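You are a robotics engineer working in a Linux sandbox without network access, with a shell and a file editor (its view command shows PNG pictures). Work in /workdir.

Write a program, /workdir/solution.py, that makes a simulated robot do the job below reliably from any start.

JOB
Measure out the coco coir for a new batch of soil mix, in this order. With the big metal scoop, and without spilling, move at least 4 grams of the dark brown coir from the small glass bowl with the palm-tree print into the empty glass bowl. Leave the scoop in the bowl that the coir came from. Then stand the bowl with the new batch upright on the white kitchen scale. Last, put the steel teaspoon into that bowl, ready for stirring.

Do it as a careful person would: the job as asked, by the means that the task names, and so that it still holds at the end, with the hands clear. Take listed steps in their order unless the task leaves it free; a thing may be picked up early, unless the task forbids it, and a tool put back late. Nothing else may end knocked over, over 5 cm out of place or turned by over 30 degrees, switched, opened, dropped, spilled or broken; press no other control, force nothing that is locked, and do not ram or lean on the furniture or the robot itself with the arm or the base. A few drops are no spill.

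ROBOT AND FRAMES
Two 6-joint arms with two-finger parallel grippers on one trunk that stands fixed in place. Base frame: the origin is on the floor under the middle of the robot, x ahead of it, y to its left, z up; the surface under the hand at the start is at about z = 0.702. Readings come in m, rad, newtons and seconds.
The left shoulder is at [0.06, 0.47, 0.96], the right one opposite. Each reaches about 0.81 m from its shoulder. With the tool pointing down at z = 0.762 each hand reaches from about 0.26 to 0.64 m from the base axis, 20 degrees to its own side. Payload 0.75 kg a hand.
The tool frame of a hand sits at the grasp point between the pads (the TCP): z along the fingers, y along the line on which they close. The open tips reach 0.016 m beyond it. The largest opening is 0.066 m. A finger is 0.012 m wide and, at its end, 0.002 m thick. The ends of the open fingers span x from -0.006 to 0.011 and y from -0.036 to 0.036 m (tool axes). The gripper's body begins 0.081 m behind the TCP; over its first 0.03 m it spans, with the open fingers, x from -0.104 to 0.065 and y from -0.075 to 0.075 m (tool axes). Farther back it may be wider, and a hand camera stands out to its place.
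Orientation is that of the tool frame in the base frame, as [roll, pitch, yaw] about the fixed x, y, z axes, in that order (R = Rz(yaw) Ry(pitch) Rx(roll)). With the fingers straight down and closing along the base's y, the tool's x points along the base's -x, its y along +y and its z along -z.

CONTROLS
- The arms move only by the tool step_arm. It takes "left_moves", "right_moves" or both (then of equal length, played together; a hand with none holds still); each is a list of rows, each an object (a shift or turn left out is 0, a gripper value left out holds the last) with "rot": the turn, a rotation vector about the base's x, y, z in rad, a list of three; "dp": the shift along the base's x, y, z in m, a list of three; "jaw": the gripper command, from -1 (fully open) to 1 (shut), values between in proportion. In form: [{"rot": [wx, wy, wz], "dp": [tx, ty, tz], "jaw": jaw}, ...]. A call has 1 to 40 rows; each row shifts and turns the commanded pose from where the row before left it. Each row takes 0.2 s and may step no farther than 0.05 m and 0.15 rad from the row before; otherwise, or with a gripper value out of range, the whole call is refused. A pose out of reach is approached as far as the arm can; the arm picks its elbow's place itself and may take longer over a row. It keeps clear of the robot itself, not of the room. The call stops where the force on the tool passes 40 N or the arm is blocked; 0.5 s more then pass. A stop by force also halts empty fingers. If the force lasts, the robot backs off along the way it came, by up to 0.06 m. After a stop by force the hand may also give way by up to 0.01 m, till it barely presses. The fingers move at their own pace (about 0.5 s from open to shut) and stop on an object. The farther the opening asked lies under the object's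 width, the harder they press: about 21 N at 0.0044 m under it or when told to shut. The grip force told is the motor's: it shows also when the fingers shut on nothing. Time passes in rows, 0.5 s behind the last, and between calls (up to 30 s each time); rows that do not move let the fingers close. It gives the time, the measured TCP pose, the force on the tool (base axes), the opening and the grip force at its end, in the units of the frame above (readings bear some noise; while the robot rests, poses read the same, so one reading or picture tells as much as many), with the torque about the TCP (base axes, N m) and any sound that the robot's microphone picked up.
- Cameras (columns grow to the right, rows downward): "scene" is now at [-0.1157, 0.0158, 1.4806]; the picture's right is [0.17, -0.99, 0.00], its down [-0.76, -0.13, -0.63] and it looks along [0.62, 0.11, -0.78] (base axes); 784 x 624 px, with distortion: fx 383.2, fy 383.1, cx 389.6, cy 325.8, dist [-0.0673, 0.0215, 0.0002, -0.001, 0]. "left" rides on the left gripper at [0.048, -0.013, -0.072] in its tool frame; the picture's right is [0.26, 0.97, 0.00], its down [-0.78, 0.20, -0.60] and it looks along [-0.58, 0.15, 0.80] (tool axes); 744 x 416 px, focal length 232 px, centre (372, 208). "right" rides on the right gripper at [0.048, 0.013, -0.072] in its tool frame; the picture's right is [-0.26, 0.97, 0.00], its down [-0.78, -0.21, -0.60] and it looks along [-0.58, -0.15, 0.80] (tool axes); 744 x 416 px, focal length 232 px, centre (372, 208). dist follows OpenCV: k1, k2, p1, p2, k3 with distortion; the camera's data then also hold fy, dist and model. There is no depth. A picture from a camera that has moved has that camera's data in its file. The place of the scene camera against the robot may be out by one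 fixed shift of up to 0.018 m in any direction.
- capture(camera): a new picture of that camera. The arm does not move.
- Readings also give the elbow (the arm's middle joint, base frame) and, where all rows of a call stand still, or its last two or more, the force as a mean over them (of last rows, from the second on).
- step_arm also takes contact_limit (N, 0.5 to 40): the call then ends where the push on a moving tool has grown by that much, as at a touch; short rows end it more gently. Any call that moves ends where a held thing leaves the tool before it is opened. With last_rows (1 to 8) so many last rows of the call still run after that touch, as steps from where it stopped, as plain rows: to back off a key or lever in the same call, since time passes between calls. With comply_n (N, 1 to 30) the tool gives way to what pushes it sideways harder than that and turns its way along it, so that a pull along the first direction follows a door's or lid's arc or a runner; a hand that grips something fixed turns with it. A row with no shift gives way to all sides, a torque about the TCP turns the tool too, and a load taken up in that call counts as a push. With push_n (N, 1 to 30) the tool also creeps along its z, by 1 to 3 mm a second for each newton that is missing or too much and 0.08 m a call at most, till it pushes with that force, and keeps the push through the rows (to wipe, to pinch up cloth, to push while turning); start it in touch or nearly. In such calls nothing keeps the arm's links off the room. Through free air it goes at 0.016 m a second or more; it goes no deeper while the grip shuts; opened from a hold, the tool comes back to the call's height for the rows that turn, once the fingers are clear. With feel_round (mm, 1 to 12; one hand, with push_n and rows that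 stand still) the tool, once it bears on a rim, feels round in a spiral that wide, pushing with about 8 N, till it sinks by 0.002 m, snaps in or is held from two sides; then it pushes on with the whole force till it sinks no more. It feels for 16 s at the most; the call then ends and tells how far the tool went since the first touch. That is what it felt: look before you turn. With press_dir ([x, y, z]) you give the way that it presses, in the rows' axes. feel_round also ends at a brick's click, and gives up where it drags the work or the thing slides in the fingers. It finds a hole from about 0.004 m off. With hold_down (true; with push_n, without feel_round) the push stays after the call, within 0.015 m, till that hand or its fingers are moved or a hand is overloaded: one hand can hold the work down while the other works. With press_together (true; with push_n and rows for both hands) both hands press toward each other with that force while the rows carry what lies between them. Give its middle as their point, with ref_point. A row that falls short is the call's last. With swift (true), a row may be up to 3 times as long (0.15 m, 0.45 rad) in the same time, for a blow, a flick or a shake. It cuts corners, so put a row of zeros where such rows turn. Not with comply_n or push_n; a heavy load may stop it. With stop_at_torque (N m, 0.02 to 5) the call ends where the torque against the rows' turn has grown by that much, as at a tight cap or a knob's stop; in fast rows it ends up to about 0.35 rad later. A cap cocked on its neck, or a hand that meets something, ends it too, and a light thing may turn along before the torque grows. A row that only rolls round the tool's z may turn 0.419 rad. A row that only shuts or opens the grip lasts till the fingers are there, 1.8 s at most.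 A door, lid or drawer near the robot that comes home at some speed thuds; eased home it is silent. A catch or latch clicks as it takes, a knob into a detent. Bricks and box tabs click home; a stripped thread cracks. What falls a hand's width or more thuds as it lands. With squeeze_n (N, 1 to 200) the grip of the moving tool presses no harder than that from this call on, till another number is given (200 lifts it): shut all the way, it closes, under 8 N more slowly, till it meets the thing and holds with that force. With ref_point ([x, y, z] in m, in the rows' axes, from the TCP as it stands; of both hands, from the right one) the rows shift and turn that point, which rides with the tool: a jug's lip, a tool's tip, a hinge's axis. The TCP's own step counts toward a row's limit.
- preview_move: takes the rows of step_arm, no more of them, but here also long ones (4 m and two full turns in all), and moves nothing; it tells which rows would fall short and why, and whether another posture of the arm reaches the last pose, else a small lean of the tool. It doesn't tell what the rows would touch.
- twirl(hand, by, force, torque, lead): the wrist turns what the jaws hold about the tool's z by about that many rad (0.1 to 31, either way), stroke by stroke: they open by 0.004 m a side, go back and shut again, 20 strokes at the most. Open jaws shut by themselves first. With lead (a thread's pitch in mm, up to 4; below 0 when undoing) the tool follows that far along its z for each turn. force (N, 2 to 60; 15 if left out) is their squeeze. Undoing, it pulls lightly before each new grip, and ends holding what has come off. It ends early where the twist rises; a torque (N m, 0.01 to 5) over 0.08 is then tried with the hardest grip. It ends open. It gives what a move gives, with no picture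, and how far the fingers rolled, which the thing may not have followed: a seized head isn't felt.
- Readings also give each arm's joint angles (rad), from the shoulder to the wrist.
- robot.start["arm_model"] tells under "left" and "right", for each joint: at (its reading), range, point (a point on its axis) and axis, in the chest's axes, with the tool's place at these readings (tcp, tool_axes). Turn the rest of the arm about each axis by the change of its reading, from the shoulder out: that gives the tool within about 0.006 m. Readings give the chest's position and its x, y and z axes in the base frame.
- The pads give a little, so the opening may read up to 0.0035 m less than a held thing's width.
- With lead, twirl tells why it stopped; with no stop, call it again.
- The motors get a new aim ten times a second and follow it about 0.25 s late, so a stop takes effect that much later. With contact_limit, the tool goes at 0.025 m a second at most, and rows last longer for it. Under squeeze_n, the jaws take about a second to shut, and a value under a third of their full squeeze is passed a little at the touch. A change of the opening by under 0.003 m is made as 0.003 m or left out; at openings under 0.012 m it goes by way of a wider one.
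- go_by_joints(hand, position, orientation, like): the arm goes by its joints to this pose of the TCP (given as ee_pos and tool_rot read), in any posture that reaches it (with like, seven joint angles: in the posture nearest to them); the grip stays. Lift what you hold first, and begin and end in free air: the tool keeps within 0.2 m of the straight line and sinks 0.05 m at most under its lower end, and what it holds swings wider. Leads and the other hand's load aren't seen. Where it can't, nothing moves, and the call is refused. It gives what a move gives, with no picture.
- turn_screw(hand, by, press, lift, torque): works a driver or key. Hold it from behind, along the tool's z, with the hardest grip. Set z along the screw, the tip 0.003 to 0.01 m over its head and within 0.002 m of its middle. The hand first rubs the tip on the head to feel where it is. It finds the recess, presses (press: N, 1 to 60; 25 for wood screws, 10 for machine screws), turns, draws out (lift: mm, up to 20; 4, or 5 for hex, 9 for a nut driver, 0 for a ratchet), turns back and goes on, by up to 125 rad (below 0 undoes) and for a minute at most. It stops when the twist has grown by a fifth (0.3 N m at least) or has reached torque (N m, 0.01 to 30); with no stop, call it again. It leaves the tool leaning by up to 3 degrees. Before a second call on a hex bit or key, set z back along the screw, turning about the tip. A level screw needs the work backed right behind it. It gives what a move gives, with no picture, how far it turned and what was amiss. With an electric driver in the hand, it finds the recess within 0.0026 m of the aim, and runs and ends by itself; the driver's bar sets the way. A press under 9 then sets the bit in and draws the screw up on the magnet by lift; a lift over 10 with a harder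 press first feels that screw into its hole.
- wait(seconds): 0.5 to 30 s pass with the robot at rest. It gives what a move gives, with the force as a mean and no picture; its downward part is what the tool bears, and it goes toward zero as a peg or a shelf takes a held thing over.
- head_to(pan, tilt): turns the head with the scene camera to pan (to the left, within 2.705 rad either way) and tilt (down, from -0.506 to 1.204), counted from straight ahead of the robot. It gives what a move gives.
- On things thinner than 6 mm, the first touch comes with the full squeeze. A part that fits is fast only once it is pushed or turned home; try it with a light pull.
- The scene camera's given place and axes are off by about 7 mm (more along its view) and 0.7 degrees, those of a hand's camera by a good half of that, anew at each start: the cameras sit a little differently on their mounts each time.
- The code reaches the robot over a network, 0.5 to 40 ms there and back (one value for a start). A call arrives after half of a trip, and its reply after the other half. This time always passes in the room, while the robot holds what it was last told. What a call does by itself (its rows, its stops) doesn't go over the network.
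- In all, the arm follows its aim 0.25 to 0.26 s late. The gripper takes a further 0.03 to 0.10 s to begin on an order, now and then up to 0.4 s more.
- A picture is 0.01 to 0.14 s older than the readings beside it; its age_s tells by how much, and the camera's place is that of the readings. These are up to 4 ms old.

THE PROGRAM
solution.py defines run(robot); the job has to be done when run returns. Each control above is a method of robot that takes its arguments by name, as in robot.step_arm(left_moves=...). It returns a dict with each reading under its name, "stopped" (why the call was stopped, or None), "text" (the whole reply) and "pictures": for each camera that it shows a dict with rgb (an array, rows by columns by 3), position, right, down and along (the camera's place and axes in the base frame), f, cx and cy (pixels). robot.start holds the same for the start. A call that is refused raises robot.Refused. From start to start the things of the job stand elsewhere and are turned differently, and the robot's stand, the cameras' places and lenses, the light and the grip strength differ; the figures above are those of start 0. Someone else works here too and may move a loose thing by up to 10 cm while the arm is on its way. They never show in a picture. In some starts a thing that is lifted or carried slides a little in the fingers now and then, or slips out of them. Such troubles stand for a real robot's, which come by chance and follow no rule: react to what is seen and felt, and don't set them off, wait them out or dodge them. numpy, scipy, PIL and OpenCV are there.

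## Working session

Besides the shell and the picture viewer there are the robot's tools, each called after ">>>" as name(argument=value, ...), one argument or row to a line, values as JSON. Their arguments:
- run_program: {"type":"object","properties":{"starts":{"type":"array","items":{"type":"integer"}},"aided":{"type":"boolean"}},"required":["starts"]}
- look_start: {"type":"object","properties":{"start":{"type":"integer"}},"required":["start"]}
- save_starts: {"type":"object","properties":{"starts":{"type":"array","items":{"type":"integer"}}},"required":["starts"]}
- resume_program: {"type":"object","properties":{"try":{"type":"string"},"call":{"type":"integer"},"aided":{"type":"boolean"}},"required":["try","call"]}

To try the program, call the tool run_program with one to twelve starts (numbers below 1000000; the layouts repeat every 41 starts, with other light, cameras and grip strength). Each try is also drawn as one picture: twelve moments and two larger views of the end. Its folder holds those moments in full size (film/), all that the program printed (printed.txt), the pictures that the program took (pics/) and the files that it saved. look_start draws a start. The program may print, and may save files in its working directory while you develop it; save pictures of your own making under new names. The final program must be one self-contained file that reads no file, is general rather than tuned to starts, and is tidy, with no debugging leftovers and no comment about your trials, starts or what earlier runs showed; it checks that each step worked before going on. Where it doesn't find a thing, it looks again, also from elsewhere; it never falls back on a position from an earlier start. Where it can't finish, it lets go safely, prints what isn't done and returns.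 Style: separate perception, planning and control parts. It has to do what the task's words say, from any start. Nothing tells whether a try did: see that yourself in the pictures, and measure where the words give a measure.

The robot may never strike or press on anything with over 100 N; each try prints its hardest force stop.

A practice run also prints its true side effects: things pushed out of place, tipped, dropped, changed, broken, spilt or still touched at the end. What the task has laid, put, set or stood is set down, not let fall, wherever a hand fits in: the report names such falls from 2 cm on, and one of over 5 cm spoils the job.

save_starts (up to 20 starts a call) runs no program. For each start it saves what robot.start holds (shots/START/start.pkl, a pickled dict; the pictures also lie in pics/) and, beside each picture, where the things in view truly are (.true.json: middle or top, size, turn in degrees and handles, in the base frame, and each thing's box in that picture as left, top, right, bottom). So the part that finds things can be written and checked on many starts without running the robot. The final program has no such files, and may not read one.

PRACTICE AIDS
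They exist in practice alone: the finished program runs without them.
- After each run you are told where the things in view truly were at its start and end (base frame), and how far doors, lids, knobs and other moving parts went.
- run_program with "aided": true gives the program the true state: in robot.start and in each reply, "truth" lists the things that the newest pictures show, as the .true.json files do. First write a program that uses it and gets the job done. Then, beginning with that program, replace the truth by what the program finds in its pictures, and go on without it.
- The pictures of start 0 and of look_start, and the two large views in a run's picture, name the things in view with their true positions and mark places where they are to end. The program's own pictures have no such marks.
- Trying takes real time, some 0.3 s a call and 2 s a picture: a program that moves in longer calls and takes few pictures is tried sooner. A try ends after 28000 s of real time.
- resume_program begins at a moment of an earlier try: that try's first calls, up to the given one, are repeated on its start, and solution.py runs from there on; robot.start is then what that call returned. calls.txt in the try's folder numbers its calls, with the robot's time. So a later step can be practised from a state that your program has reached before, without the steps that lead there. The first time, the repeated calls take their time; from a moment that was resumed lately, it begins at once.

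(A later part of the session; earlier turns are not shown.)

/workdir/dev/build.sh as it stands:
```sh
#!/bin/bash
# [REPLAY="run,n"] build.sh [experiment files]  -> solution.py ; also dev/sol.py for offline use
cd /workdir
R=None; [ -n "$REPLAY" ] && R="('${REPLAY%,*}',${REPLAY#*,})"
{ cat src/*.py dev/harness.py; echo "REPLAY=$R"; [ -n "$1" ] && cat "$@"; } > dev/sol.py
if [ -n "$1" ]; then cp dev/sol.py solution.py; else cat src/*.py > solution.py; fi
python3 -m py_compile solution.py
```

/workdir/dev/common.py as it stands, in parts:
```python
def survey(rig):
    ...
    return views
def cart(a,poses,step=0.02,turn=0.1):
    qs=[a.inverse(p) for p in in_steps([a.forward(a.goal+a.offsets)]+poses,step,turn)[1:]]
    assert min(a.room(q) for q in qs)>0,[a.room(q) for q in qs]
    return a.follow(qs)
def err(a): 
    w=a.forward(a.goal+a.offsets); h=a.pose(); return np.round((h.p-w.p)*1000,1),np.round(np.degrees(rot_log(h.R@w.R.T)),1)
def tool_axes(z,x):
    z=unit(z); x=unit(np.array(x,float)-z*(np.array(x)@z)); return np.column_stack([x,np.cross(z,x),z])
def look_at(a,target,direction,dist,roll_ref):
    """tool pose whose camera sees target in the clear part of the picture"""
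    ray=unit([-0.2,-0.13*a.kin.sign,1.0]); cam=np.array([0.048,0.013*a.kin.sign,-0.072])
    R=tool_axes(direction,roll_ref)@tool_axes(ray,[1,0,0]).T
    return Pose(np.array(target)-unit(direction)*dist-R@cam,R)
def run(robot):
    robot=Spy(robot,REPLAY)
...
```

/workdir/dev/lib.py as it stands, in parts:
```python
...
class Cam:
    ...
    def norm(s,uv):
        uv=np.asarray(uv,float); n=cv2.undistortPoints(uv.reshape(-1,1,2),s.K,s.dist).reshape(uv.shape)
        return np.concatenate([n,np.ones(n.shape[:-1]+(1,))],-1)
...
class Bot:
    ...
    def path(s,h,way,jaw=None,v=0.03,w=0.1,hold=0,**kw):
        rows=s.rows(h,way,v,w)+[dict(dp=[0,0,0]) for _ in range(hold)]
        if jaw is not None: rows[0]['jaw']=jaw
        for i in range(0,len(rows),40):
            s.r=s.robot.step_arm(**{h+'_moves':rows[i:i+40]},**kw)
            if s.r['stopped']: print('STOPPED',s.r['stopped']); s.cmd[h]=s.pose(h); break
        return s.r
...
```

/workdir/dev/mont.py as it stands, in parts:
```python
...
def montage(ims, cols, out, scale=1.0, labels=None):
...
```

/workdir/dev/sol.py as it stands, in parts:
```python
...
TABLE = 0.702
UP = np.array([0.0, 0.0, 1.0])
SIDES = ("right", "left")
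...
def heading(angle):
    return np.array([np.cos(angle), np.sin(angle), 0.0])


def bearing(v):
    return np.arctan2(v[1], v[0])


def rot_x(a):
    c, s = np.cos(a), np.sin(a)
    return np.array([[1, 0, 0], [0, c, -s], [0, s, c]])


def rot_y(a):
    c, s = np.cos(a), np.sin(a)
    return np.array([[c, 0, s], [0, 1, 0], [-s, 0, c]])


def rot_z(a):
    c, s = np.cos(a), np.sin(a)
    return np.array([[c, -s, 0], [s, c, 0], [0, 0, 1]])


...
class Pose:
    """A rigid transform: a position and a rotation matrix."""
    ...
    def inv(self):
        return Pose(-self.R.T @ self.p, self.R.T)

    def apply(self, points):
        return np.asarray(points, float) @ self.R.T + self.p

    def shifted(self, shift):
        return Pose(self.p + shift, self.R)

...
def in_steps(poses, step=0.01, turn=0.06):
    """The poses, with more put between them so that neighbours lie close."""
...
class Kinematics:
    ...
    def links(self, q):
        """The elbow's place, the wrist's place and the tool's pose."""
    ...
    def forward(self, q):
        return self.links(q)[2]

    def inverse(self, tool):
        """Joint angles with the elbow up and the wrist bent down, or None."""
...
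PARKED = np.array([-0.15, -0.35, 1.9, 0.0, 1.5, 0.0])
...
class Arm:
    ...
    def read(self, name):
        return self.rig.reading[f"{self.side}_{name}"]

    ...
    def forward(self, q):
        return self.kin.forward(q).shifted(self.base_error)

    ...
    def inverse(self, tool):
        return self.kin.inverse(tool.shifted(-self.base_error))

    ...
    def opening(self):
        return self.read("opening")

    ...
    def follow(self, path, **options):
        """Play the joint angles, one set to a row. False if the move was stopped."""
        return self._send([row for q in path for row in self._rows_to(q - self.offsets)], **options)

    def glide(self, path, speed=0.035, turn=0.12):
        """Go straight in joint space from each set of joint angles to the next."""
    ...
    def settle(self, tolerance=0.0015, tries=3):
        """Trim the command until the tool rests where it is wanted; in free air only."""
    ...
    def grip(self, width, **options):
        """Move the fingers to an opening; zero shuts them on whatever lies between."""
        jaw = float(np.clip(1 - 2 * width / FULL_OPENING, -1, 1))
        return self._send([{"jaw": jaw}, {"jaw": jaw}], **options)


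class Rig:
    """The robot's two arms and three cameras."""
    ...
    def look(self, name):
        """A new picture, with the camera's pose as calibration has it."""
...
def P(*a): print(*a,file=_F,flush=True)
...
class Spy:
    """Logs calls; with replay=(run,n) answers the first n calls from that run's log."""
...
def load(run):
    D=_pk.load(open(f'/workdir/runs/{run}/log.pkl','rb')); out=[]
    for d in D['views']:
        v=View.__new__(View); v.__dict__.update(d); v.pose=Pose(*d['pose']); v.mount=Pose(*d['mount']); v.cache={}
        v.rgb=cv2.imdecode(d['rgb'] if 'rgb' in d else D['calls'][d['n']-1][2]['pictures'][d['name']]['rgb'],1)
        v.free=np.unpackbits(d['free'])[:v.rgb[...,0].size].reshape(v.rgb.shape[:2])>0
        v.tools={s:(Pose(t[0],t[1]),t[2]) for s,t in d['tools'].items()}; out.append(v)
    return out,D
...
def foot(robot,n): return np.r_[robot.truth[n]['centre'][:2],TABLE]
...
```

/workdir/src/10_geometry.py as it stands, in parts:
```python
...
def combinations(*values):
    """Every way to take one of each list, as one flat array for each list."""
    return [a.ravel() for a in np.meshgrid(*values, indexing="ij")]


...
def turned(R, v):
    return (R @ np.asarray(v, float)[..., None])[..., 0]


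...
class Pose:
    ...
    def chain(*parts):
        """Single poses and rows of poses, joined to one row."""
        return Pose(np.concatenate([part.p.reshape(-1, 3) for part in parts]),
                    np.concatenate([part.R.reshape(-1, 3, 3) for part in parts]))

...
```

```bash
cd /workdir; cat > src/15_shapes.py <<'E'


# =============================================================================
# Shapes: each tells how far points lie from it, and gives balls (x, y, z, radius) that cover it
# =============================================================================

def balls(points, radius):
    points = np.reshape(points, (-1, 3))
    return np.c_[points, np.broadcast_to(radius, len(points))]


def block(low, high, radius):
    """Balls that fill a box."""
    axes = [np.linspace(a + radius, b - radius, int((b - a - 2 * radius) / (1.5 * radius)) + 2)
            for a, b in zip(low, high)]
    return balls(np.column_stack(combinations(*axes)), radius)


def box_distance(points, low, high):
    beyond = np.maximum(np.asarray(low) - points, points - np.asarray(high))
    return np.linalg.norm(np.maximum(beyond, 0), axis=-1) + np.minimum(beyond.max(-1), 0)


def ring(radius, height, count):
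    return heading(np.arange(count) * 2 * np.pi / count) * radius + UP * height


class Bowl:
    """A round glass bowl; its frame lies under the middle of its foot."""

    WALL, FLOOR = 0.0035, 0.006

    def __init__(self, name, radius, height):
        self.name, self.radius, self.height = name, radius, height
        self.radii = radius * np.array([0.55, 0.76, 0.86, 0.945, 1.0])
        self.levels = height * np.array([0.0, 0.27, 0.48, 0.685, 1.0])
        self.balls = balls([ring(r, z, 24) for r, z in zip(self.radii, self.levels)], 0.0)
        r, z = np.meshgrid(np.arange(300) / 1000, np.arange(300) / 1000, indexing="ij")
        outer = np.interp(z, self.levels, self.radii)
        glass = (z <= height) & (r <= outer) & ((r >= outer - self.WALL) | (z <= self.FLOOR))
        self.table = ndimage.distance_transform_edt(~glass) / 1000

    def distance(self, points):
        r, z = np.hypot(points[..., 0], points[..., 1]), points[..., 2]
        return self.table[tuple(np.clip(v * 1000 + 0.5, 0, 299).astype(int) for v in (r, z))]

    def lift(self, points, gap):
        """How far the points have to rise to lie that gap clear of the bowl."""
        r = np.hypot(points[..., 0], points[..., 1])
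        inside = np.interp(r + self.WALL + gap, self.radii, self.levels)
        surface = np.where(r < self.radius + gap, np.maximum(inside, self.FLOOR), 0.0)
        return (surface + gap - points[..., 2]).max(-1)


class Scoop:
    """The scoop; its frame lies where the handle meets the pan, x to the tip, z up."""

    name = "scoop"
    # Along the pan: x, half its width, the height of its rim and that of its keel.
    STATIONS = np.array([[0, 35.5, 10.5, -22.5], [40, 37.4, 10.7, -23.3], [70, 37.6, 10.0, -24.0],
                         [86, 37.3, 6.6, -24.0], [105, 35.6, -1.3, -23.3], [114, 31.0, -5.5, -22.5],
                         [121, 24.8, -9.2, -21.5], [128, 13.0, -16.0, -20.0], [131, 0.5, -18.9, -19.0]]) / 1000
    TIP = np.array([0.131, 0.0, -0.019])
    LYING = Pose([0, 0, 0.022])

    def __init__(self):
        stations = np.r_[np.arange(0, 0.12, 0.004), np.arange(0.12, 0.131, 0.002), 0.131]
        self.pan = np.concatenate([self.section(x, 13) for x in stations])
        self.balls = np.r_[balls([self.section(x, 7) for x in np.linspace(0, 0.13, 9)], 0.0),
                           balls(np.linspace([-0.08, 0, 0], [-0.01, 0, 0], 6), 0.01)]

    def section(self, x, count):
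        """Points across the pan, from rim to rim."""
        width, rim, keel = (np.interp(x, self.STATIONS[:, 0], column) for column in self.STATIONS.T[1:])
        radius = (width**2 + (rim - keel)**2) / (2 * (rim - keel))
        angle = np.linspace(-1, 1, count) * np.arctan2(width, radius - rim + keel)
        return np.c_[np.full(count, x), radius * np.sin(angle), keel + radius * (1 - np.cos(angle))]

    def distance(self, points):
        return np.minimum(box_distance(points, [0, -0.037, -0.024], [0.13, 0.037, 0.011]),
                          box_distance(points, [-0.09, -0.008, -0.008], [0, 0.008, 0.008]))


class Scale:
    """The kitchen scale; its frame lies under its middle, x from the display to the pan."""

    name = "scale"
    HALF = np.array([0.11, 0.085])
    PAN = np.array([0.018, 0.0, 0.018])

    def distance(self, points):
        return box_distance(points, [*-self.HALF, 0], [*self.HALF, self.PAN[2]])


class Hand:
    """The gripper, in the tool's frame."""

    # Along a finger: z, its radius there, and x of the two balls that cover it.
    FINGER = np.array([[12, 3, -3, 8], [3, 4.5, -2, 8], [-10, 6.5, -2, 10], [-25, 10, -2, 13],
                       [-45, 14, -3, 22], [-65, 18, -3, 22]]) / 1000
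    BODY = np.r_[block([-0.04, -0.08, -0.14], [0.045, 0.08, -0.078], 0.022),
                 block([-0.11, -0.027, -0.13], [-0.03, 0.027, -0.076], 0.018),
                 balls([[0.045, 0, -0.088]], 0.026), balls([[0, 0, -0.16], [0, 0, -0.2]], 0.045)]

    def fingers(self, opening):
        return np.array([[x, side * (opening / 2 + radius), z, radius]
                         for side in (1, -1) for z, radius, *across in self.FINGER for x in across])


COIR_BOWL = Bowl("coir bowl", 0.072, 0.073)
BATCH_BOWL = Bowl("batch bowl", 0.085, 0.081)
SCOOP, SCALE, HAND = Scoop(), Scale(), Hand()
E
cat > src/50_planning.py <<'E'


# =============================================================================
# Planning
# =============================================================================

PLATE = np.array([[-0.5, -0.7, 0.765], [0.185, 0.7, 0.832]])
HEADINGS = np.radians(np.arange(-180, 180, 15))

# The scoop on its way through the coir: its pitch in degrees, and its tip's place from the bowl's middle.
STROKE = np.array([(65, -0.030), (58, -0.018), (50, -0.003), (43, 0.012), (37, 0.026), (32, 0.037), (27, 0.046),
                   (22, 0.053), (16, 0.058), (10, 0.061), (4, 0.063), (-3, 0.062), (-10, 0.055), (-15, 0.045)])
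POUR = np.array([(-15, 0.015), (0, 0.015), (15, 0.015), (30, 0.015), (43, 0.01), (55, 0.0)])


class World:
    """Where things stand, as last seen."""

    def __init__(self):
        self.poses = {}
        self.clutter = None

    def distance(self, points, ignore=()):
        """How far the points lie from the table, the robot's base plate and the things."""
        nearest = np.minimum(points[..., 2] - TABLE, box_distance(points, *PLATE))
        for shape, pose in self.poses.items():
            if shape not in ignore:
                nearest = np.minimum(nearest, shape.distance(pose.inv().apply(points)))
        return nearest


def hold_across(point, lean, roll, flip):
    """Tool poses on a handle that lies along x: straight down, but leaning toward x and rolled about it."""
    return Pose(point, rot_x(roll) @ rot_y(np.pi - lean) @ rot_z(np.where(flip, 0, np.pi)))


def scoop_over(bowl, course, gap, roll=0.0):
    """Poses of the scoop in a bowl's frame, for pitches and places of its tip, as low as the gap allows."""
    pitch, place = np.radians(course[:, 0]), course[:, 1]
    R = rot_y(pitch) @ rot_x(roll * np.clip(pitch / 0.7, 0, 1))
    poses = Pose(place[:, None] * [1, 0, 0] - turned(R, SCOOP.TIP), R)
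    return poses.shifted(bowl.lift(poses.apply(SCOOP.pan), gap)[:, None] * UP)


class Planner:
    """Finds moves for one arm that it can reach and that keep clear of everything."""

    def __init__(self, arm, world):
        self.arm, self.world = arm, world

    def cover(self, q, opening, load=None):
        """Balls round the forearm, the hand and its load: middles, radii, and the room that each should have."""
        elbow, wrist, tool = self.arm.kin.links(q)
        parts = [(HAND.fingers(opening), 0.0), (HAND.BODY, 0.03)] + ([] if load is None else [(load, 0.02)])
        riding = np.concatenate([part for part, _ in parts])
        fore = wrist[..., None, :] + np.linspace(0.15, 1, 6)[:, None] * (elbow - wrist)[..., None, :]
        return (np.concatenate([tool.apply(riding[:, :3]), fore], -2), np.r_[riding[:, 3], [0.04] * 6],
                np.concatenate([[room] * len(part) for part, room in parts] + [[0.03] * 6]))

    def tightness(self, q, opening, load=None, ignore=()):
        """The least clearance in each posture, and a cost for passing close to anything."""
        middles, radii, room = self.cover(q, opening, load)
        clear = self.world.distance(middles, ignore) - radii
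        cost = np.maximum(room - clear, 0).max(-1) * 30
        if self.world.clutter is not None:
            cost += np.maximum(room + radii - self.world.clutter.distance(middles), 0).max(-1) * 40
        return clear.min(-1), cost

    def rate(self, tools, opening, load=None, ignore=()):
        """A cost for each course of tool poses (the last axis); infinite where it can't be followed."""
        q = self.arm.inverse(tools)
        room, steps = self.arm.room(q), np.abs(np.diff(q, axis=-2))
        cost = 8 * np.maximum(0.45 - room.min(-1), 0)**2 + 0.05 * steps[..., [3, 5]].sum((-1, -2))
        able = (room.min(-1) > 0.04) & (steps.max((-1, -2), initial=0) < 1.2)
        cost = np.where(able, cost, np.inf)
        places = np.argwhere(able)
        for k in range(0, len(places), 300):
            index = tuple(places[k:k + 300].T)
            clear, tight = self.tightness(q[index], opening, load, ignore)
            cost[index] += np.where(clear.min(-1) > 0, tight.max(-1), np.inf)
        return cost
E
cat > dev/lay.py <<'E'
import sys,json,pickle; sys.path.insert(0,'/workdir/dev')
from sol import *
class Cyl:
    def __init__(s,r,h): s.r=r; s.h=h
    def distance(s,p):
        a=np.hypot(p[...,0],p[...,1])-s.r; b=p[...,2]-s.h
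        return np.hypot(np.maximum(a,0),np.maximum(b,0))+np.minimum(np.maximum(a,b),0)
def truth(i):
    T={}
    for c in ['scene','left','right']:
        for t in json.load(open(f'/workdir/shots/{i}/pics/000_{c}.true.json'))['things']: T.setdefault(t['name'],t)
    return T
def flat(t,dyaw=0): return Pose(np.r_[t['centre'][:2],TABLE],rot_z(np.radians(t['yaw']+dyaw)))
class FakeRobot:
    def __init__(s,i): s.start=pickle.load(open(f'/workdir/shots/{i}/start.pkl','rb'))
def layout(i):
    T=truth(i); rig=Rig(FakeRobot(i)); w=World()
    if not all(n in T for n in('flour scoop','small palm-print bowl','medium palm-print bowl','kitchen scale')): return None
    w.poses[COIR_BOWL]=flat(T['small palm-print bowl'],90); w.poses[BATCH_BOWL]=flat(T['medium palm-print bowl'],90)
    w.poses[SCALE]=flat(T['kitchen scale'],90); w.poses[SCOOP]=flat(T['flour scoop'],180)@Pose([-0.02,0,0.022])
    w.poses[Cyl(0.048,0.085)]=w.poses[COIR_BOWL].shifted([0.035,-0.2,0]); w.poses[Cyl(0.14,0.226)]=w.poses[COIR_BOWL].shifted([0.23,-0.15,0])
    w.poses[Cyl(0.072,0.073)]=w.poses[BATCH_BOWL].shifted([0.24,0.245,0]); w.poses[Cyl(0.114,0.113)]=w.poses[BATCH_BOWL].shifted([0.43,-0.055,0])
    return rig,w,T
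E
cat > dev/t1.py <<'E'
from lay import *
import time
lean,roll,flip=combinations(np.radians([40,30,20,10,0,-10]),np.radians([-30,-15,0,15,30]),[False,True])
G=hold_across([-0.037,0,0],lean,roll,flip)
print(G[0].R,flip[0])
for i in range(41):
    L=layout(i)
    if L is None: print(i,'?'); continue
    rig,w,T=L; pl=Planner(rig.arms['right'],w); t0=time.time()
    pick=pl.rate((w.poses[SCOOP]@G)[:,None]@Pose([[0,0,-0.05],[0,0,0]]),0.04,ignore=[SCOOP])
    H=Pose(R=rot_z(HEADINGS))
    st=scoop_over(COIR_BOWL,STROKE[[0,2,4,6,8,10,13]],0.002)
    cs=pl.rate((w.poses[COIR_BOWL]@H)[:,None]@st@G[:,None,None],0.018,ignore=[SCOOP])
    rolls=np.radians([0,-20,20,-40,40])
    cp=np.stack([pl.rate((w.poses[BATCH_BOWL]@H)[:,None]@scoop_over(BATCH_BOWL,POUR[[0,2,3,5]],0.008,r)@G[:,None,None],0.018,ignore=[SCOOP])+abs(r)*0.5 for r in rolls],-1).reshape(len(lean),-1)
    use=cs.min(1)+cp.min(1); tot=use+pick+np.abs(roll)*0.5
    k=tot.argmin(); j=use.argmin()
    f=lambda k:f"lean {np.degrees(lean[k]):3.0f} roll {np.degrees(roll[k]):3.0f} flip {int(flip[k])} pick {pick[k]:.2f} stroke {cs[k].min():.2f}@{np.degrees(HEADINGS[cs[k].argmin()]):4.0f} pour {cp[k].min():.2f}@{np.degrees(HEADINGS[cp[k].argmin()//5]):4.0f}/{np.degrees(rolls[cp[k].argmin()%5]):3.0f}"
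    print(f"{i:2d} bowl {w.poses[COIR_BOWL].p[:2]} scoop {w.poses[SCOOP].p[:2]} {np.degrees(bearing(w.poses[SCOOP].R[:,0])):4.0f} npick {np.isfinite(pick).sum():2d} nuse {np.isfinite(use).sum():2d} |",f(k) if np.isfinite(tot[k]) else 'NONE; best use '+f(j),f'{time.time()-t0:.1f}s')
E
dev/build.sh; export OMP_NUM_THREADS=1 OPENBLAS_NUM_THREADS=1; cd dev; python3 t1.py
```

```text
[[ 0.766  0.     0.643]
 [ 0.321 -0.866 -0.383]
 [ 0.557  0.5   -0.663]] False
 0 bowl [ 0.46 -0.07] scoop [ 0.246 -0.152]  -38 npick  0 nuse 27 | NONE; best use lean  30 roll   0 flip 1 pick inf stroke 0.56@ -15 pour 0.57@ 105/-40 0.1s
 1 bowl [ 0.51 -0.22] scoop [ 0.31  -0.331]   51 npick 13 nuse 53 | lean -10 roll  15 flip 0 pick 0.00 stroke 0.42@ -90 pour 0.20@ -45/  0 0.2s
 2 bowl [ 0.477 -0.197] scoop [ 0.276 -0.327]   96 npick 20 nuse 53 | lean -10 roll  15 flip 0 pick 0.00 stroke 0.17@  90 pour 0.40@  60/  0 0.2s
 3 bowl [ 0.51 -0.12] scoop [ 0.319 -0.244]   56 npick 17 nuse 41 | lean  30 roll  15 flip 0 pick 0.43 stroke 0.17@ -30 pour 0.77@  90/-40 0.1s
 4 bowl [ 0.46  -0.152] scoop [ 0.264 -0.156]  -93 npick 14 nuse 50 | lean  10 roll -15 flip 1 pick 0.02 stroke 0.49@-120 pour 0.35@  30/-20 0.2s
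 5 bowl [ 0.46 -0.17] scoop [ 0.224 -0.227]   56 npick  0 nuse 51 | NONE; best use lean  20 roll   0 flip 1 pick inf stroke 0.13@ -30 pour 0.30@ 120/-20 0.2s
 6 bowl [ 0.46 -0.12] scoop [ 0.317 -0.141]  -84 npick 16 nuse 48 | lean  10 roll   0 flip 1 pick 0.63 stroke 0.38@ -30 pour 0.52@ 120/-40 0.2s
 7 bowl [ 0.51 -0.12] scoop [ 0.325 -0.178] -147 npick 18 nuse 40 | lean  10 roll -15 flip 0 pick 0.72 stroke 0.81@  90 pour 0.39@ 120/-20 0.1s
 8 bowl [ 0.41 -0.17] scoop [ 0.273 -0.311]   99 npick 20 nuse 46 | lean  30 roll   0 flip 0 pick 0.37 stroke 0.30@  75 pour 0.42@ 105/  0 0.3s
 9 bowl [ 0.51 -0.12] scoop [ 0.248 -0.116]  -88 npick  8 nuse 40 | lean  10 roll -15 flip 0 pick 0.72 stroke 0.80@  90 pour 0.39@ 120/-20 0.1s
10 bowl [ 0.41 -0.22] scoop [ 0.271 -0.42 ]   94 npick 19 nuse 49 | lean  30 roll  15 flip 0 pick 0.01 stroke 0.67@  75 pour 0.22@  90/  0 0.4s
11 bowl [ 0.46 -0.22] scoop [ 0.285 -0.363]  -67 npick 12 nuse 50 | lean -10 roll -15 flip 0 pick 0.01 stroke 0.34@  90 pour 0.13@ 135/  0 0.3s
12 bowl [ 0.46 -0.07] scoop [ 0.239 -0.117]  -18 npick  0 nuse 27 | NONE; best use lean  30 roll   0 flip 1 pick inf stroke 0.56@ -15 pour 0.57@ 105/-40 0.1s
13 bowl [ 0.437 -0.21 ] scoop [ 0.31 -0.2 ]  -90 npick  9 nuse 52 | lean   0 roll   0 flip 1 pick 0.09 stroke 0.31@ 105 pour 0.37@ 120/-20 0.2s
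14 bowl [ 0.46 -0.22] scoop [ 0.241 -0.346]  -47 npick  0 nuse 50 | NONE; best use lean  20 roll   0 flip 1 pick inf stroke 0.14@ -30 pour 0.12@ 120/  0 0.3s
15 bowl [ 0.51 -0.02] scoop [ 0.279 -0.189]  105 npick 24 nuse  5 | NONE; best use lean   0 roll  30 flip 1 pick inf stroke 0.84@ -30 pour 1.61@   0/ 40 0.0s
16 bowl [ 0.46 -0.17] scoop [ 0.231 -0.212]   20 npick  0 nuse 51 | NONE; best use lean  20 roll   0 flip 1 pick inf stroke 0.13@ -30 pour 0.30@ 120/-20 0.2s
17 bowl [ 0.478 -0.158] scoop [ 0.298 -0.18 ]  -99 npick 23 nuse 47 | lean  10 roll   0 flip 0 pick 0.07 stroke 0.25@-135 pour 0.62@ 105/-40 0.1s
18 bowl [ 0.46 -0.07] scoop [ 0.264 -0.149] -163 npick 13 nuse 27 | lean  20 roll   0 flip 1 pick 0.72 stroke 0.63@ -30 pour 0.67@ 105/-40 0.1s
19 bowl [ 0.46 -0.17] scoop [ 0.251 -0.218] -135 npick 11 nuse 51 | lean  10 roll   0 flip 0 pick 0.47 stroke 0.17@ -30 pour 0.29@ 120/-20 0.2s
20 bowl [ 0.473 -0.173] scoop [ 0.267 -0.267]   44 npick  1 nuse 47 | lean -10 roll  15 flip 1 pick 0.63 stroke 0.51@  30 pour 1.27@ -15/ 20 0.1s
21 bowl [ 0.46 -0.07] scoop [ 0.27  -0.158]  176 npick 21 nuse 27 | lean  20 roll   0 flip 1 pick 0.22 stroke 0.63@ -30 pour 0.67@ 105/-40 0.1s
22 bowl [ 0.51 -0.02] scoop [ 0.313 -0.156] -102 npick 24 nuse  5 | NONE; best use lean   0 roll  30 flip 1 pick inf stroke 0.84@ -30 pour 1.61@   0/ 40 0.0s
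23 bowl [ 0.46 -0.07] scoop [ 0.268 -0.162] -113 npick 16 nuse 27 | lean  20 roll   0 flip 0 pick 0.34 stroke 0.75@ -30 pour 0.66@ 105/-40 0.1s
24 bowl [ 0.46 -0.12] scoop [ 0.264 -0.144] -103 npick 11 nuse 47 | lean   0 roll -15 flip 1 pick 0.23 stroke 0.56@  90 pour 0.32@ -45/-20 0.2s
25 bowl [ 0.46 -0.17] scoop [ 0.309 -0.351]  101 npick 26 nuse 51 | lean  20 roll   0 flip 1 pick 0.16 stroke 0.13@ -30 pour 0.30@ 120/-20 0.2s
26 bowl [ 0.469 -0.243] scoop [ 0.238 -0.295]   86 npick  0 nuse 53 | NONE; best use lean  20 roll -15 flip 1 pick inf stroke 0.13@ -30 pour 0.16@ 105/  0 0.3s
27 bowl [ 0.51 -0.12] scoop [ 0.31  -0.271]   66 npick 19 nuse 40 | lean  30 roll  15 flip 0 pick 0.09 stroke 0.17@ -30 pour 0.77@  90/-40 0.1s
28 bowl [ 0.46 -0.17] scoop [ 0.231 -0.252]  -18 npick  0 nuse 51 | NONE; best use lean  20 roll   0 flip 1 pick inf stroke 0.13@ -30 pour 0.30@ 120/-20 0.2s
29 bowl [ 0.51 -0.17] scoop [ 0.261 -0.165]  -81 npick  8 nuse 53 | lean  10 roll -15 flip 0 pick 0.55 stroke 0.27@  90 pour 0.32@ 120/-20 0.1s
30 bowl [ 0.486 -0.038] scoop [ 0.26  -0.118]  -55 npick  2 nuse 11 | NONE; best use lean   0 roll  30 flip 1 pick inf stroke 0.35@ -45 pour 1.61@   0/ 40 0.0s
31 bowl [ 0.51 -0.12] scoop [ 0.282 -0.234]   32 npick  3 nuse 40 | lean -10 roll  15 flip 1 pick 0.19 stroke 0.72@ -60 pour 1.27@ -15/ 20 0.1s
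32 bowl [ 0.46 -0.07] scoop [ 0.234 -0.17 ]  -19 npick  0 nuse 27 | NONE; best use lean  30 roll   0 flip 1 pick inf stroke 0.56@ -15 pour 0.57@ 105/-40 0.1s
33 bowl [ 0.46 -0.12] scoop [ 0.235 -0.195]   33 npick  0 nuse 48 | NONE; best use lean  20 roll   0 flip 1 pick inf stroke 0.20@ -30 pour 0.38@ 120/-20 0.1s
34 bowl [ 0.46 -0.07] scoop [ 0.228 -0.121]  -38 npick  0 nuse 27 | NONE; best use lean  30 roll   0 flip 1 pick inf stroke 0.56@ -15 pour 0.58@ 105/-40 0.1s
35 bowl [ 0.46 -0.07] scoop [ 0.28  -0.206] -110 npick 25 nuse 27 | lean  20 roll   0 flip 0 pick 0.02 stroke 0.75@ -30 pour 0.66@ 105/-40 0.1s
36 bowl [ 0.51 -0.12] scoop [ 0.274 -0.262]    9 npick  1 nuse 40 | lean -10 roll  15 flip 1 pick 1.05 stroke 0.72@ -60 pour 1.27@ -15/ 20 0.1s
37 bowl [ 0.447 -0.135] scoop [ 0.255 -0.28 ]  126 npick 23 nuse 42 | lean  20 roll   0 flip 1 pick 0.09 stroke 0.13@-120 pour 0.49@ 105/-40 0.1s
38 bowl [ 0.46 -0.17] scoop [ 0.269 -0.241]  -57 npick  4 nuse 51 | lean -10 roll -15 flip 0 pick 0.39 stroke 0.38@  90 pour 0.24@ 150/  0 0.2s
39 bowl [ 0.46 -0.17] scoop [ 0.241 -0.193]    0 npick  0 nuse 51 | NONE; best use lean  20 roll   0 flip 1 pick inf stroke 0.13@ -30 pour 0.30@ 120/-20 0.2s
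40 bowl [ 0.41 -0.17] scoop [ 0.221 -0.274]   58 npick  0 nuse 46 | NONE; best use lean  10 roll -15 flip 1 pick inf stroke 0.17@ -30 pour 0.14@ 135/  0 0.3s
```

```bash
cd /workdir; python3 - <<'E'
s=open('dev/common.py').read()
a=s.index('def cart'); b=s.index('def err')
s=s[:a]+'''def cart(a,poses,step=0.02,turn=0.1):
    qs=a.inverse(in_steps(Pose.chain(a.forward(a.goal+a.offsets),*poses),step,turn))[1:]
    assert a.room(qs).min()>0,qs
    return a.follow(qs)
def true_scoop(robot):
    t=robot.truth['flour scoop']; return Pose(np.r_[t['centre'][:2],0.724],rot_z(np.radians(t['yaw'])+np.pi))@Pose([-0.02,0,0],rot_x(np.radians(-10.2)))
def foot(robot,n): return np.r_[robot.truth[n]['centre'][:2],TABLE]
def show(robot,a,S=None):
    t=robot.truth['flour scoop']; b=robot.truth['small palm-print bowl']
    P(robot.n,'err',*err(a),'F',np.round(a.read('contact_force'),1),'scoop',t['centre'],t['tilt'],'want',None if S is None else (S.apply([0.02,0,0]),round(np.degrees(np.arccos(S.R[2,2])))),'bowl',b['centre'],b['yaw'],b['tilt'])
def view_q(a,target,direction,dist):
    c=[a.inverse(look_at(a,target,direction,dist,heading(h))) for h in HEADINGS]
    return max(c,key=lambda q:min(a.room(q),0.4)-0.1*abs(q[5])-0.1*abs(q[3]))
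'''+s[b:]
open('dev/common.py','w').write(s)
E
cat > dev/e3.py <<'E'
def experiment(robot):
    rig=Rig(robot); survey(rig); a=rig.arms['right']; L=rig.arms['left']
    G=hold_across([-0.037,0,0],np.radians(30),np.radians(10),False)
    T=true_scoop(robot)@G
    a.glide([a.inverse(T.shifted(UP*0.15))]); cart(a,[T.shifted(UP*0.04)]); a.settle()
    cart(a,[T],0.012); a.settle(); a.grip(0); P('open',a.opening(),a.read('gripper_force'))
    cart(a,[T.shifted(UP*0.16)]); rig.look('right'); P('held',robot.n)
    for rep in range(2):
        c=foot(robot,'small palm-print bowl'); m=foot(robot,'medium palm-print bowl')
        path=Pose(c,rot_z(np.radians(85)))@scoop_over(COIR_BOWL,STROKE,0.002)
        cart(a,[path[0].shifted(UP*0.11)@G]); cart(a,[path[0].shifted(UP*0.045)@G]); a.settle()
        L.glide([view_q(L,c+UP*0.04,[-0.4,-0.7,-0.7],0.2)]); rig.look('left'); show(robot,a,path[0].shifted(UP*0.045))
        for k in range(0,14,2):
            cart(a,[path[k:k+2]@G],0.005,0.04); rig.look('left'); show(robot,a,path[k+1])
        up=path[-1].shifted(UP*0.02); cart(a,[up@G],0.005); rig.look('left'); rig.look('scene')
        L.glide([view_q(L,m+UP*0.04,[-0.2,-0.8,-0.7],0.25)])
        d=Pose(m,rot_z(np.radians(105)))@scoop_over(BATCH_BOWL,POUR,0.008)
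        cart(a,[d[0].shifted(UP*0.01)@G],0.008,0.04); rig.look('left')
        for k in (1,3):
            cart(a,[d[k:k+2]@G],0.006,0.04); rig.look('left'); show(robot,a,d[k+1])
        cart(a,[d[-1]@G],0.006,0.04); cart(a,[d[-1].shifted(UP*0.1)@G]); rig.look('left'); rig.look('scene')
E
dev/build.sh dev/common.py dev/e3.py
cat > dev/dry.py <<'E'
# dry run with a perfect fake arm, to catch crashes before using the simulator
from lay import *
import sol
i=int(sys.argv[1]); rig,w,T=layout(i)
class R(FakeRobot):
    Refused=Exception
    def __init__(s,i):
        super().__init__(i); s.start['truth']=list(T.values()); s.r=dict(s.start)
    def step_arm(s,**k):
        for side in SIDES:
            for row in k.get(side+'_moves',[]):
                s.r[side+'_ee_pos']=np.array(s.r[side+'_ee_pos'])+row.get('dp',0)
                s.r[side+'_tool_rot']=(Rotation.from_rotvec(row.get('rot',[0,0,0]))*Rotation.from_euler('xyz',s.r[side+'_tool_rot'])).as_euler('xyz')
        s.r['stopped']=None; return dict(s.r,pictures={})
    def wait(s,**k): return s.step_arm()
    head_to=wait
    def capture(s,camera): return s.start
sol.survey=lambda rig:[a.glide([PARKED]) for a in rig.arms.values()]
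sol.P=lambda *a:None
sol.experiment(Spy(R(i))); print('ok')
E
cd dev; python3 dry.py 8
```

```text
ok
```

>>> run_program(
  starts=[8],
  aided=true,
)

```text
start 8: the program ran to its end; ended at 224 s after 158 calls; force stops 0; side effects: spilled 12 ml or g; scoop is still touched; something was spilt; picture: runs/010_start8/film.png
truly, at the start (base frame, m): flour scoop middle [0.27, -0.291, 0.723], turned -81.0 degrees; small palm-print bowl middle [0.41, -0.17, 0.738], turned -90.0 degrees; medium palm-print bowl middle [0.32, 0.0, 0.742], turned -90.0 degrees; kitchen scale pan top [0.288, 0.19, 0.72], turned -90.0 degrees; teaspoon middle [0.493, 0.012, 0.709], turned -23.0 degrees; small nursery pot middle [0.445, -0.37, 0.744], turned -90.0 degrees; kitchen scale tare button middle [0.184, 0.135, 0.721], slid to -0.0 (shut 0.0, open 0.002); kitchen scale middle [0.27, 0.19, 0.711], turned -90.0 degrees; potted climbing plant middle [0.64, -0.32, 0.815], turned -90.0 degrees
truly, at the end (base frame, m): flour scoop middle [0.328, -0.046, 0.914], turned -72.0 degrees; small palm-print bowl middle [0.41, -0.17, 0.738], turned -90.0 degrees; medium palm-print bowl middle [0.32, 0.0, 0.742], turned -90.0 degrees; kitchen scale pan top [0.288, 0.19, 0.72], turned -90.0 degrees; teaspoon middle [0.493, 0.012, 0.709], turned -23.0 degrees; kitchen scale middle [0.27, 0.19, 0.711], turned -90.0 degrees; kitchen scale tare button middle [0.184, 0.135, 0.721], slid to -0.0 (shut 0.0, open 0.002); small flamingo bowl middle [0.56, 0.245, 0.738], turned -35.0 degrees; plain glass tumbler middle [0.465, 0.375, 0.745], turned -20.0 degrees; palm-print tumbler middle [0.59, 0.385, 0.745], turned 0.0 degrees; small nursery pot middle [0.445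, -0.37, 0.744], turned -90.0 degrees; paper cocktail parasol middle [0.771, 0.169, 0.83], turned -85.0 degrees; potted climbing plant middle [0.64, -0.32, 0.815], turned -90.0 degrees; tall flamingo glass middle [0.779, 0.17, 0.782], turned -90.0 degrees; flamingo stirrer middle [0.788, 0.179, 0.808], turned -89.0 degrees; spotted paper straw middle [0.792, 0.165, 0.825], turned -88.0 degrees
truly, parts that move: kitchen scale tare button slides from 0 (shut) to 2 (open) mm: -0 at the start, -0 to -0 on the way, -0 at the end
```

```bash
cd /workdir; cat runs/010_start8/out.txt; cat > dev/vv.py <<'E'
# vv.py run from to [cols scale] [gamma] [name]: montage of logged views
import sys; sys.path.insert(0,'/workdir/dev')
from sol import *; from mont import montage
V,D=load(sys.argv[1]); sel=eval('np.r_['+sys.argv[2]+']'); cols=int(sys.argv[3]); sc=float(sys.argv[4])
crop=eval('np.s_['+sys.argv[5]+']') if len(sys.argv)>5 else np.s_[:]
sel=[k for k in sel if k<len(V)]
montage([V[k].rgb[crop][...,::-1] for k in sel],cols,'/workdir/view/m1.png',sc,[f'{k} {V[k].name} n{V[k].n}' for k in sel]); print(len(V))
E
python3 dev/vv.py 010_start8 18:27,28:32 4 1.0 0:300,150:620
```

```text
cal {'right': 850, 'left': 791, 'scene': 238} 6.2 [-0.001  0.008  0.013 -0.005  0.013 -0.002]
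[-0.323 -0.182 -0.167  0.923  0.46  -1.117] [ 0.223  0.162 -1.215] [-0.046 -2.35   2.767] [ 0.056 -0.443 -0.005]
[ 0.04  -0.055 -0.322 -0.189  0.346  3.657] [-0.268 -0.176 -0.805] [ 1.058 -1.464  1.464] [ 0.319  0.269 -0.016]
open 0.0151 30.8
held 65
72 err [ 0.1 -0.2  0.4] [-0.1 -0.5  0. ] F [11.9 10.4 -3.2] scoop [0.403, -0.229, 0.863] 66 want (array([ 0.405, -0.229,  0.864]), 65) bowl [0.41, -0.17, 0.738] -90.0 0
75 err [-0.7 -1.3  0.9] [ 0.  -0.3 -0.4] F [14.9 11.5 -4. ] scoop [0.402, -0.232, 0.815] 59 want (array([ 0.405, -0.23 ,  0.814]), 58) bowl [0.41, -0.17, 0.738] -90.0 0
78 err [-1.4 -2.2  2.7] [-0.3 -0.7 -0.8] F [10.4  6.4 -4.9] scoop [0.402, -0.228, 0.802] 44 want (array([ 0.405, -0.226,  0.8  ]), 43) bowl [0.41, -0.17, 0.738] -90.0 0
81 err [-0.3 -2.6  4.6] [-0.6 -0.8 -1. ] F [ 9.2  4.3 -6.6] scoop [0.404, -0.219, 0.794] 34 want (array([ 0.406, -0.217,  0.79 ]), 32) bowl [0.41, -0.17, 0.738] -90.0 0
84 err [-0.2 -3.3  3.7] [-0.8 -0.9 -1.3] F [13.6  5.8 -5.9] scoop [0.405, -0.216, 0.794] 25 want (array([ 0.406, -0.213,  0.791]), 22) bowl [0.41, -0.17, 0.738] -90.0 0
87 err [-0.8 -4.1  3.4] [-1.  -0.9 -1.7] F [13.9  4.6 -7.6] scoop [0.404, -0.219, 0.798] 15 want (array([ 0.406, -0.215,  0.796]), 10) bowl [0.41, -0.17, 0.738] -90.0 0
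90 err [-0.4 -5.2  4.4] [-1.4 -0.7 -1.9] F [1.3 0.9 2.8] scoop [0.404, -0.225, 0.803] 10 want (array([ 0.406, -0.22 ,  0.801]), 3) bowl [0.41, -0.17, 0.738] -90.0 0
93 err [-0.4 -5.6  4.7] [-1.8 -0.6 -2. ] F [2.  2.4 4.8] scoop [0.403, -0.242, 0.805] 16 want (array([ 0.404, -0.237,  0.802]), 15) bowl [0.41, -0.17, 0.738] -90.0 0
104 err [ 2.  -1.3  5.2] [-0.4 -1.1 -1.6] F [-3.1 -2.  -7.7] scoop [0.343, -0.086, 0.823] 19 want (array([ 0.343, -0.084,  0.819]), 15) bowl [0.41, -0.17, 0.738] -90.0 0
107 err [-0.5  0.   4.7] [ 0.  -0.9 -0.8] F [-11.3 -17.2  -0.7] scoop [0.333, -0.057, 0.812] 45 want (array([ 0.335, -0.056,  0.808]), 43) bowl [0.41, -0.17, 0.738] -90.0 0
118 err [ 0.2  0.1 -0.4] [ 0.2  0.1 -0. ] F [-9.5 -9.2 -1.3] scoop [0.402, -0.229, 0.862] 66 want (array([ 0.405, -0.229,  0.864]), 65) bowl [0.41, -0.17, 0.738] -90.0 0
121 err [-2.3 -0.9 -2.2] [-0.4  0.2 -0.3] F [14.2 11.2 -4. ] scoop [0.4, -0.231, 0.811] 59 want (array([ 0.405, -0.23 ,  0.814]), 58) bowl [0.41, -0.17, 0.738] -90.0 0
124 err [-2.9 -1.5 -0.3] [-0.6 -0.2 -0.5] F [ 9.1  6.5 -4.9] scoop [0.4, -0.227, 0.799] 45 want (array([ 0.405, -0.226,  0.8  ]), 43) bowl [0.41, -0.17, 0.738] -90.0 0
127 err [-1.8 -3.   0.7] [-0.9 -0.1 -0.8] F [13.7  6.4 -6.2] scoop [0.402, -0.22, 0.79] 35 want (array([ 0.406, -0.217,  0.79 ]), 32) bowl [0.41, -0.17, 0.738] -90.0 0
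130 err [-2.  -4.2  0.2] [-1.  -0.5 -0.9] F [14.   5.  -7.4] scoop [0.402, -0.217, 0.79] 26 want (array([ 0.406, -0.213,  0.791]), 22) bowl [0.41, -0.17, 0.738] -90.0 0
133 err [-1.4 -3.6  0.9] [-1.1 -0.5 -1.5] F [12.   4.5 -7.7] scoop [0.403, -0.219, 0.795] 16 want (array([ 0.406, -0.215,  0.796]), 10) bowl [0.41, -0.17, 0.738] -90.0 0
136 err [-1.4 -4.5  1.1] [-1.3 -0.1 -1.6] F [0.4 0.7 3.2] scoop [0.403, -0.224, 0.8] 11 want (array([ 0.406, -0.22 ,  0.801]), 3) bowl [0.41, -0.17, 0.738] -90.0 0
139 err [-1.8 -3.2  1.4] [-1.6 -0.1 -1.6] F [0.4 1.6 3.7] scoop [0.401, -0.24, 0.802] 17 want (array([ 0.404, -0.237,  0.802]), 15) bowl [0.41, -0.17, 0.738] -90.0 0
150 err [-0.2 -0.3  1.3] [-0.7 -0.6 -1.2] F [ 0.6  0.9 -8.1] scoop [0.341, -0.085, 0.819] 20 want (array([ 0.343, -0.084,  0.819]), 15) bowl [0.41, -0.17, 0.738] -90.0 0
153 err [-2.   0.7  0.2] [-0.1 -0.4 -0.6] F [-10.3 -16.    0.4] scoop [0.33, -0.057, 0.807] 45 want (array([ 0.335, -0.056,  0.808]), 43) bowl [0.41, -0.17, 0.738] -90.0 0
48
```

View /workdir/view/m1.png

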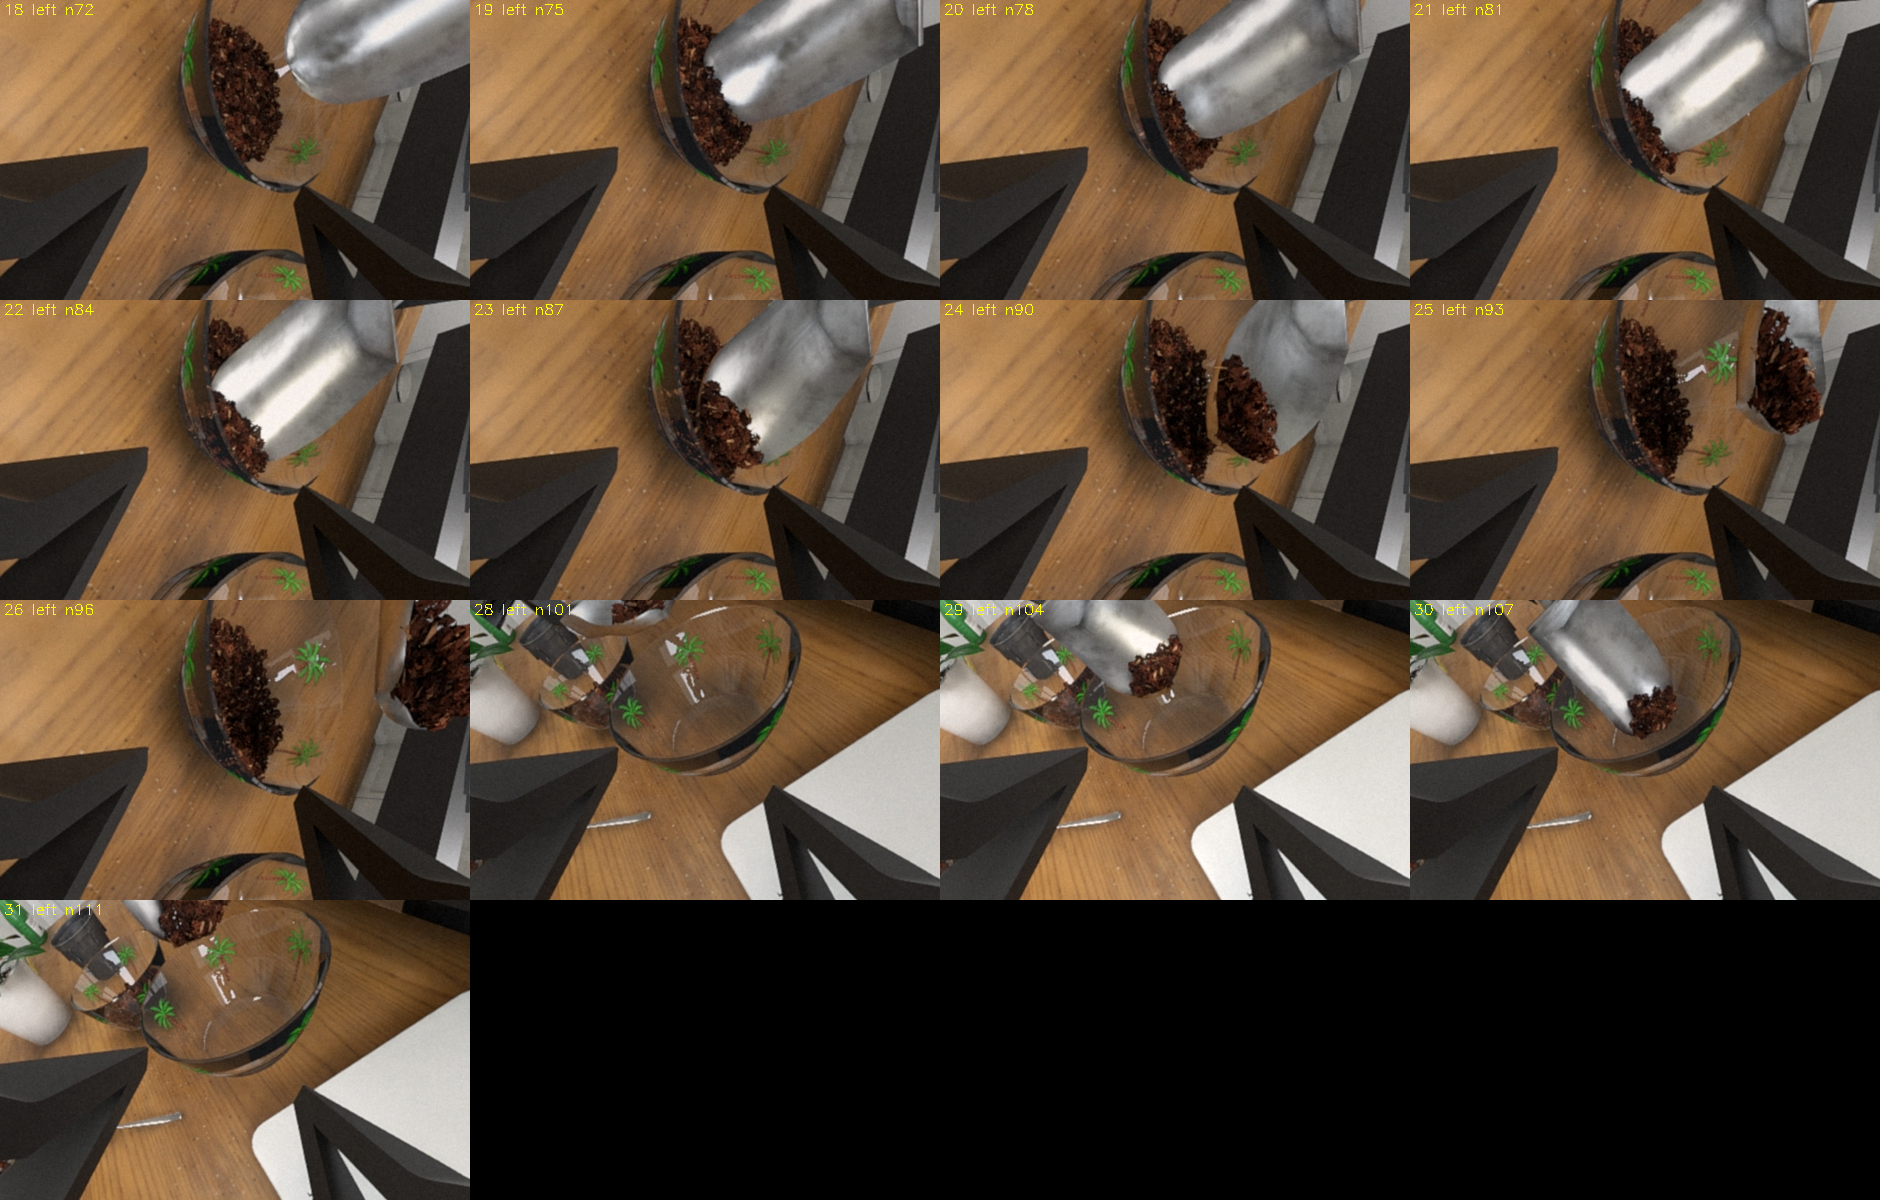

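```bash
cd /workdir; python3 dev/vv.py 010_start8 34:42,43:47 4 1.0 0:300,150:620; cp view/m1.png view/m2.png; python3 dev/vv.py 010_start8 0,27,32,47 2 2.2 250:480,230:600
```

```text
48
48
```

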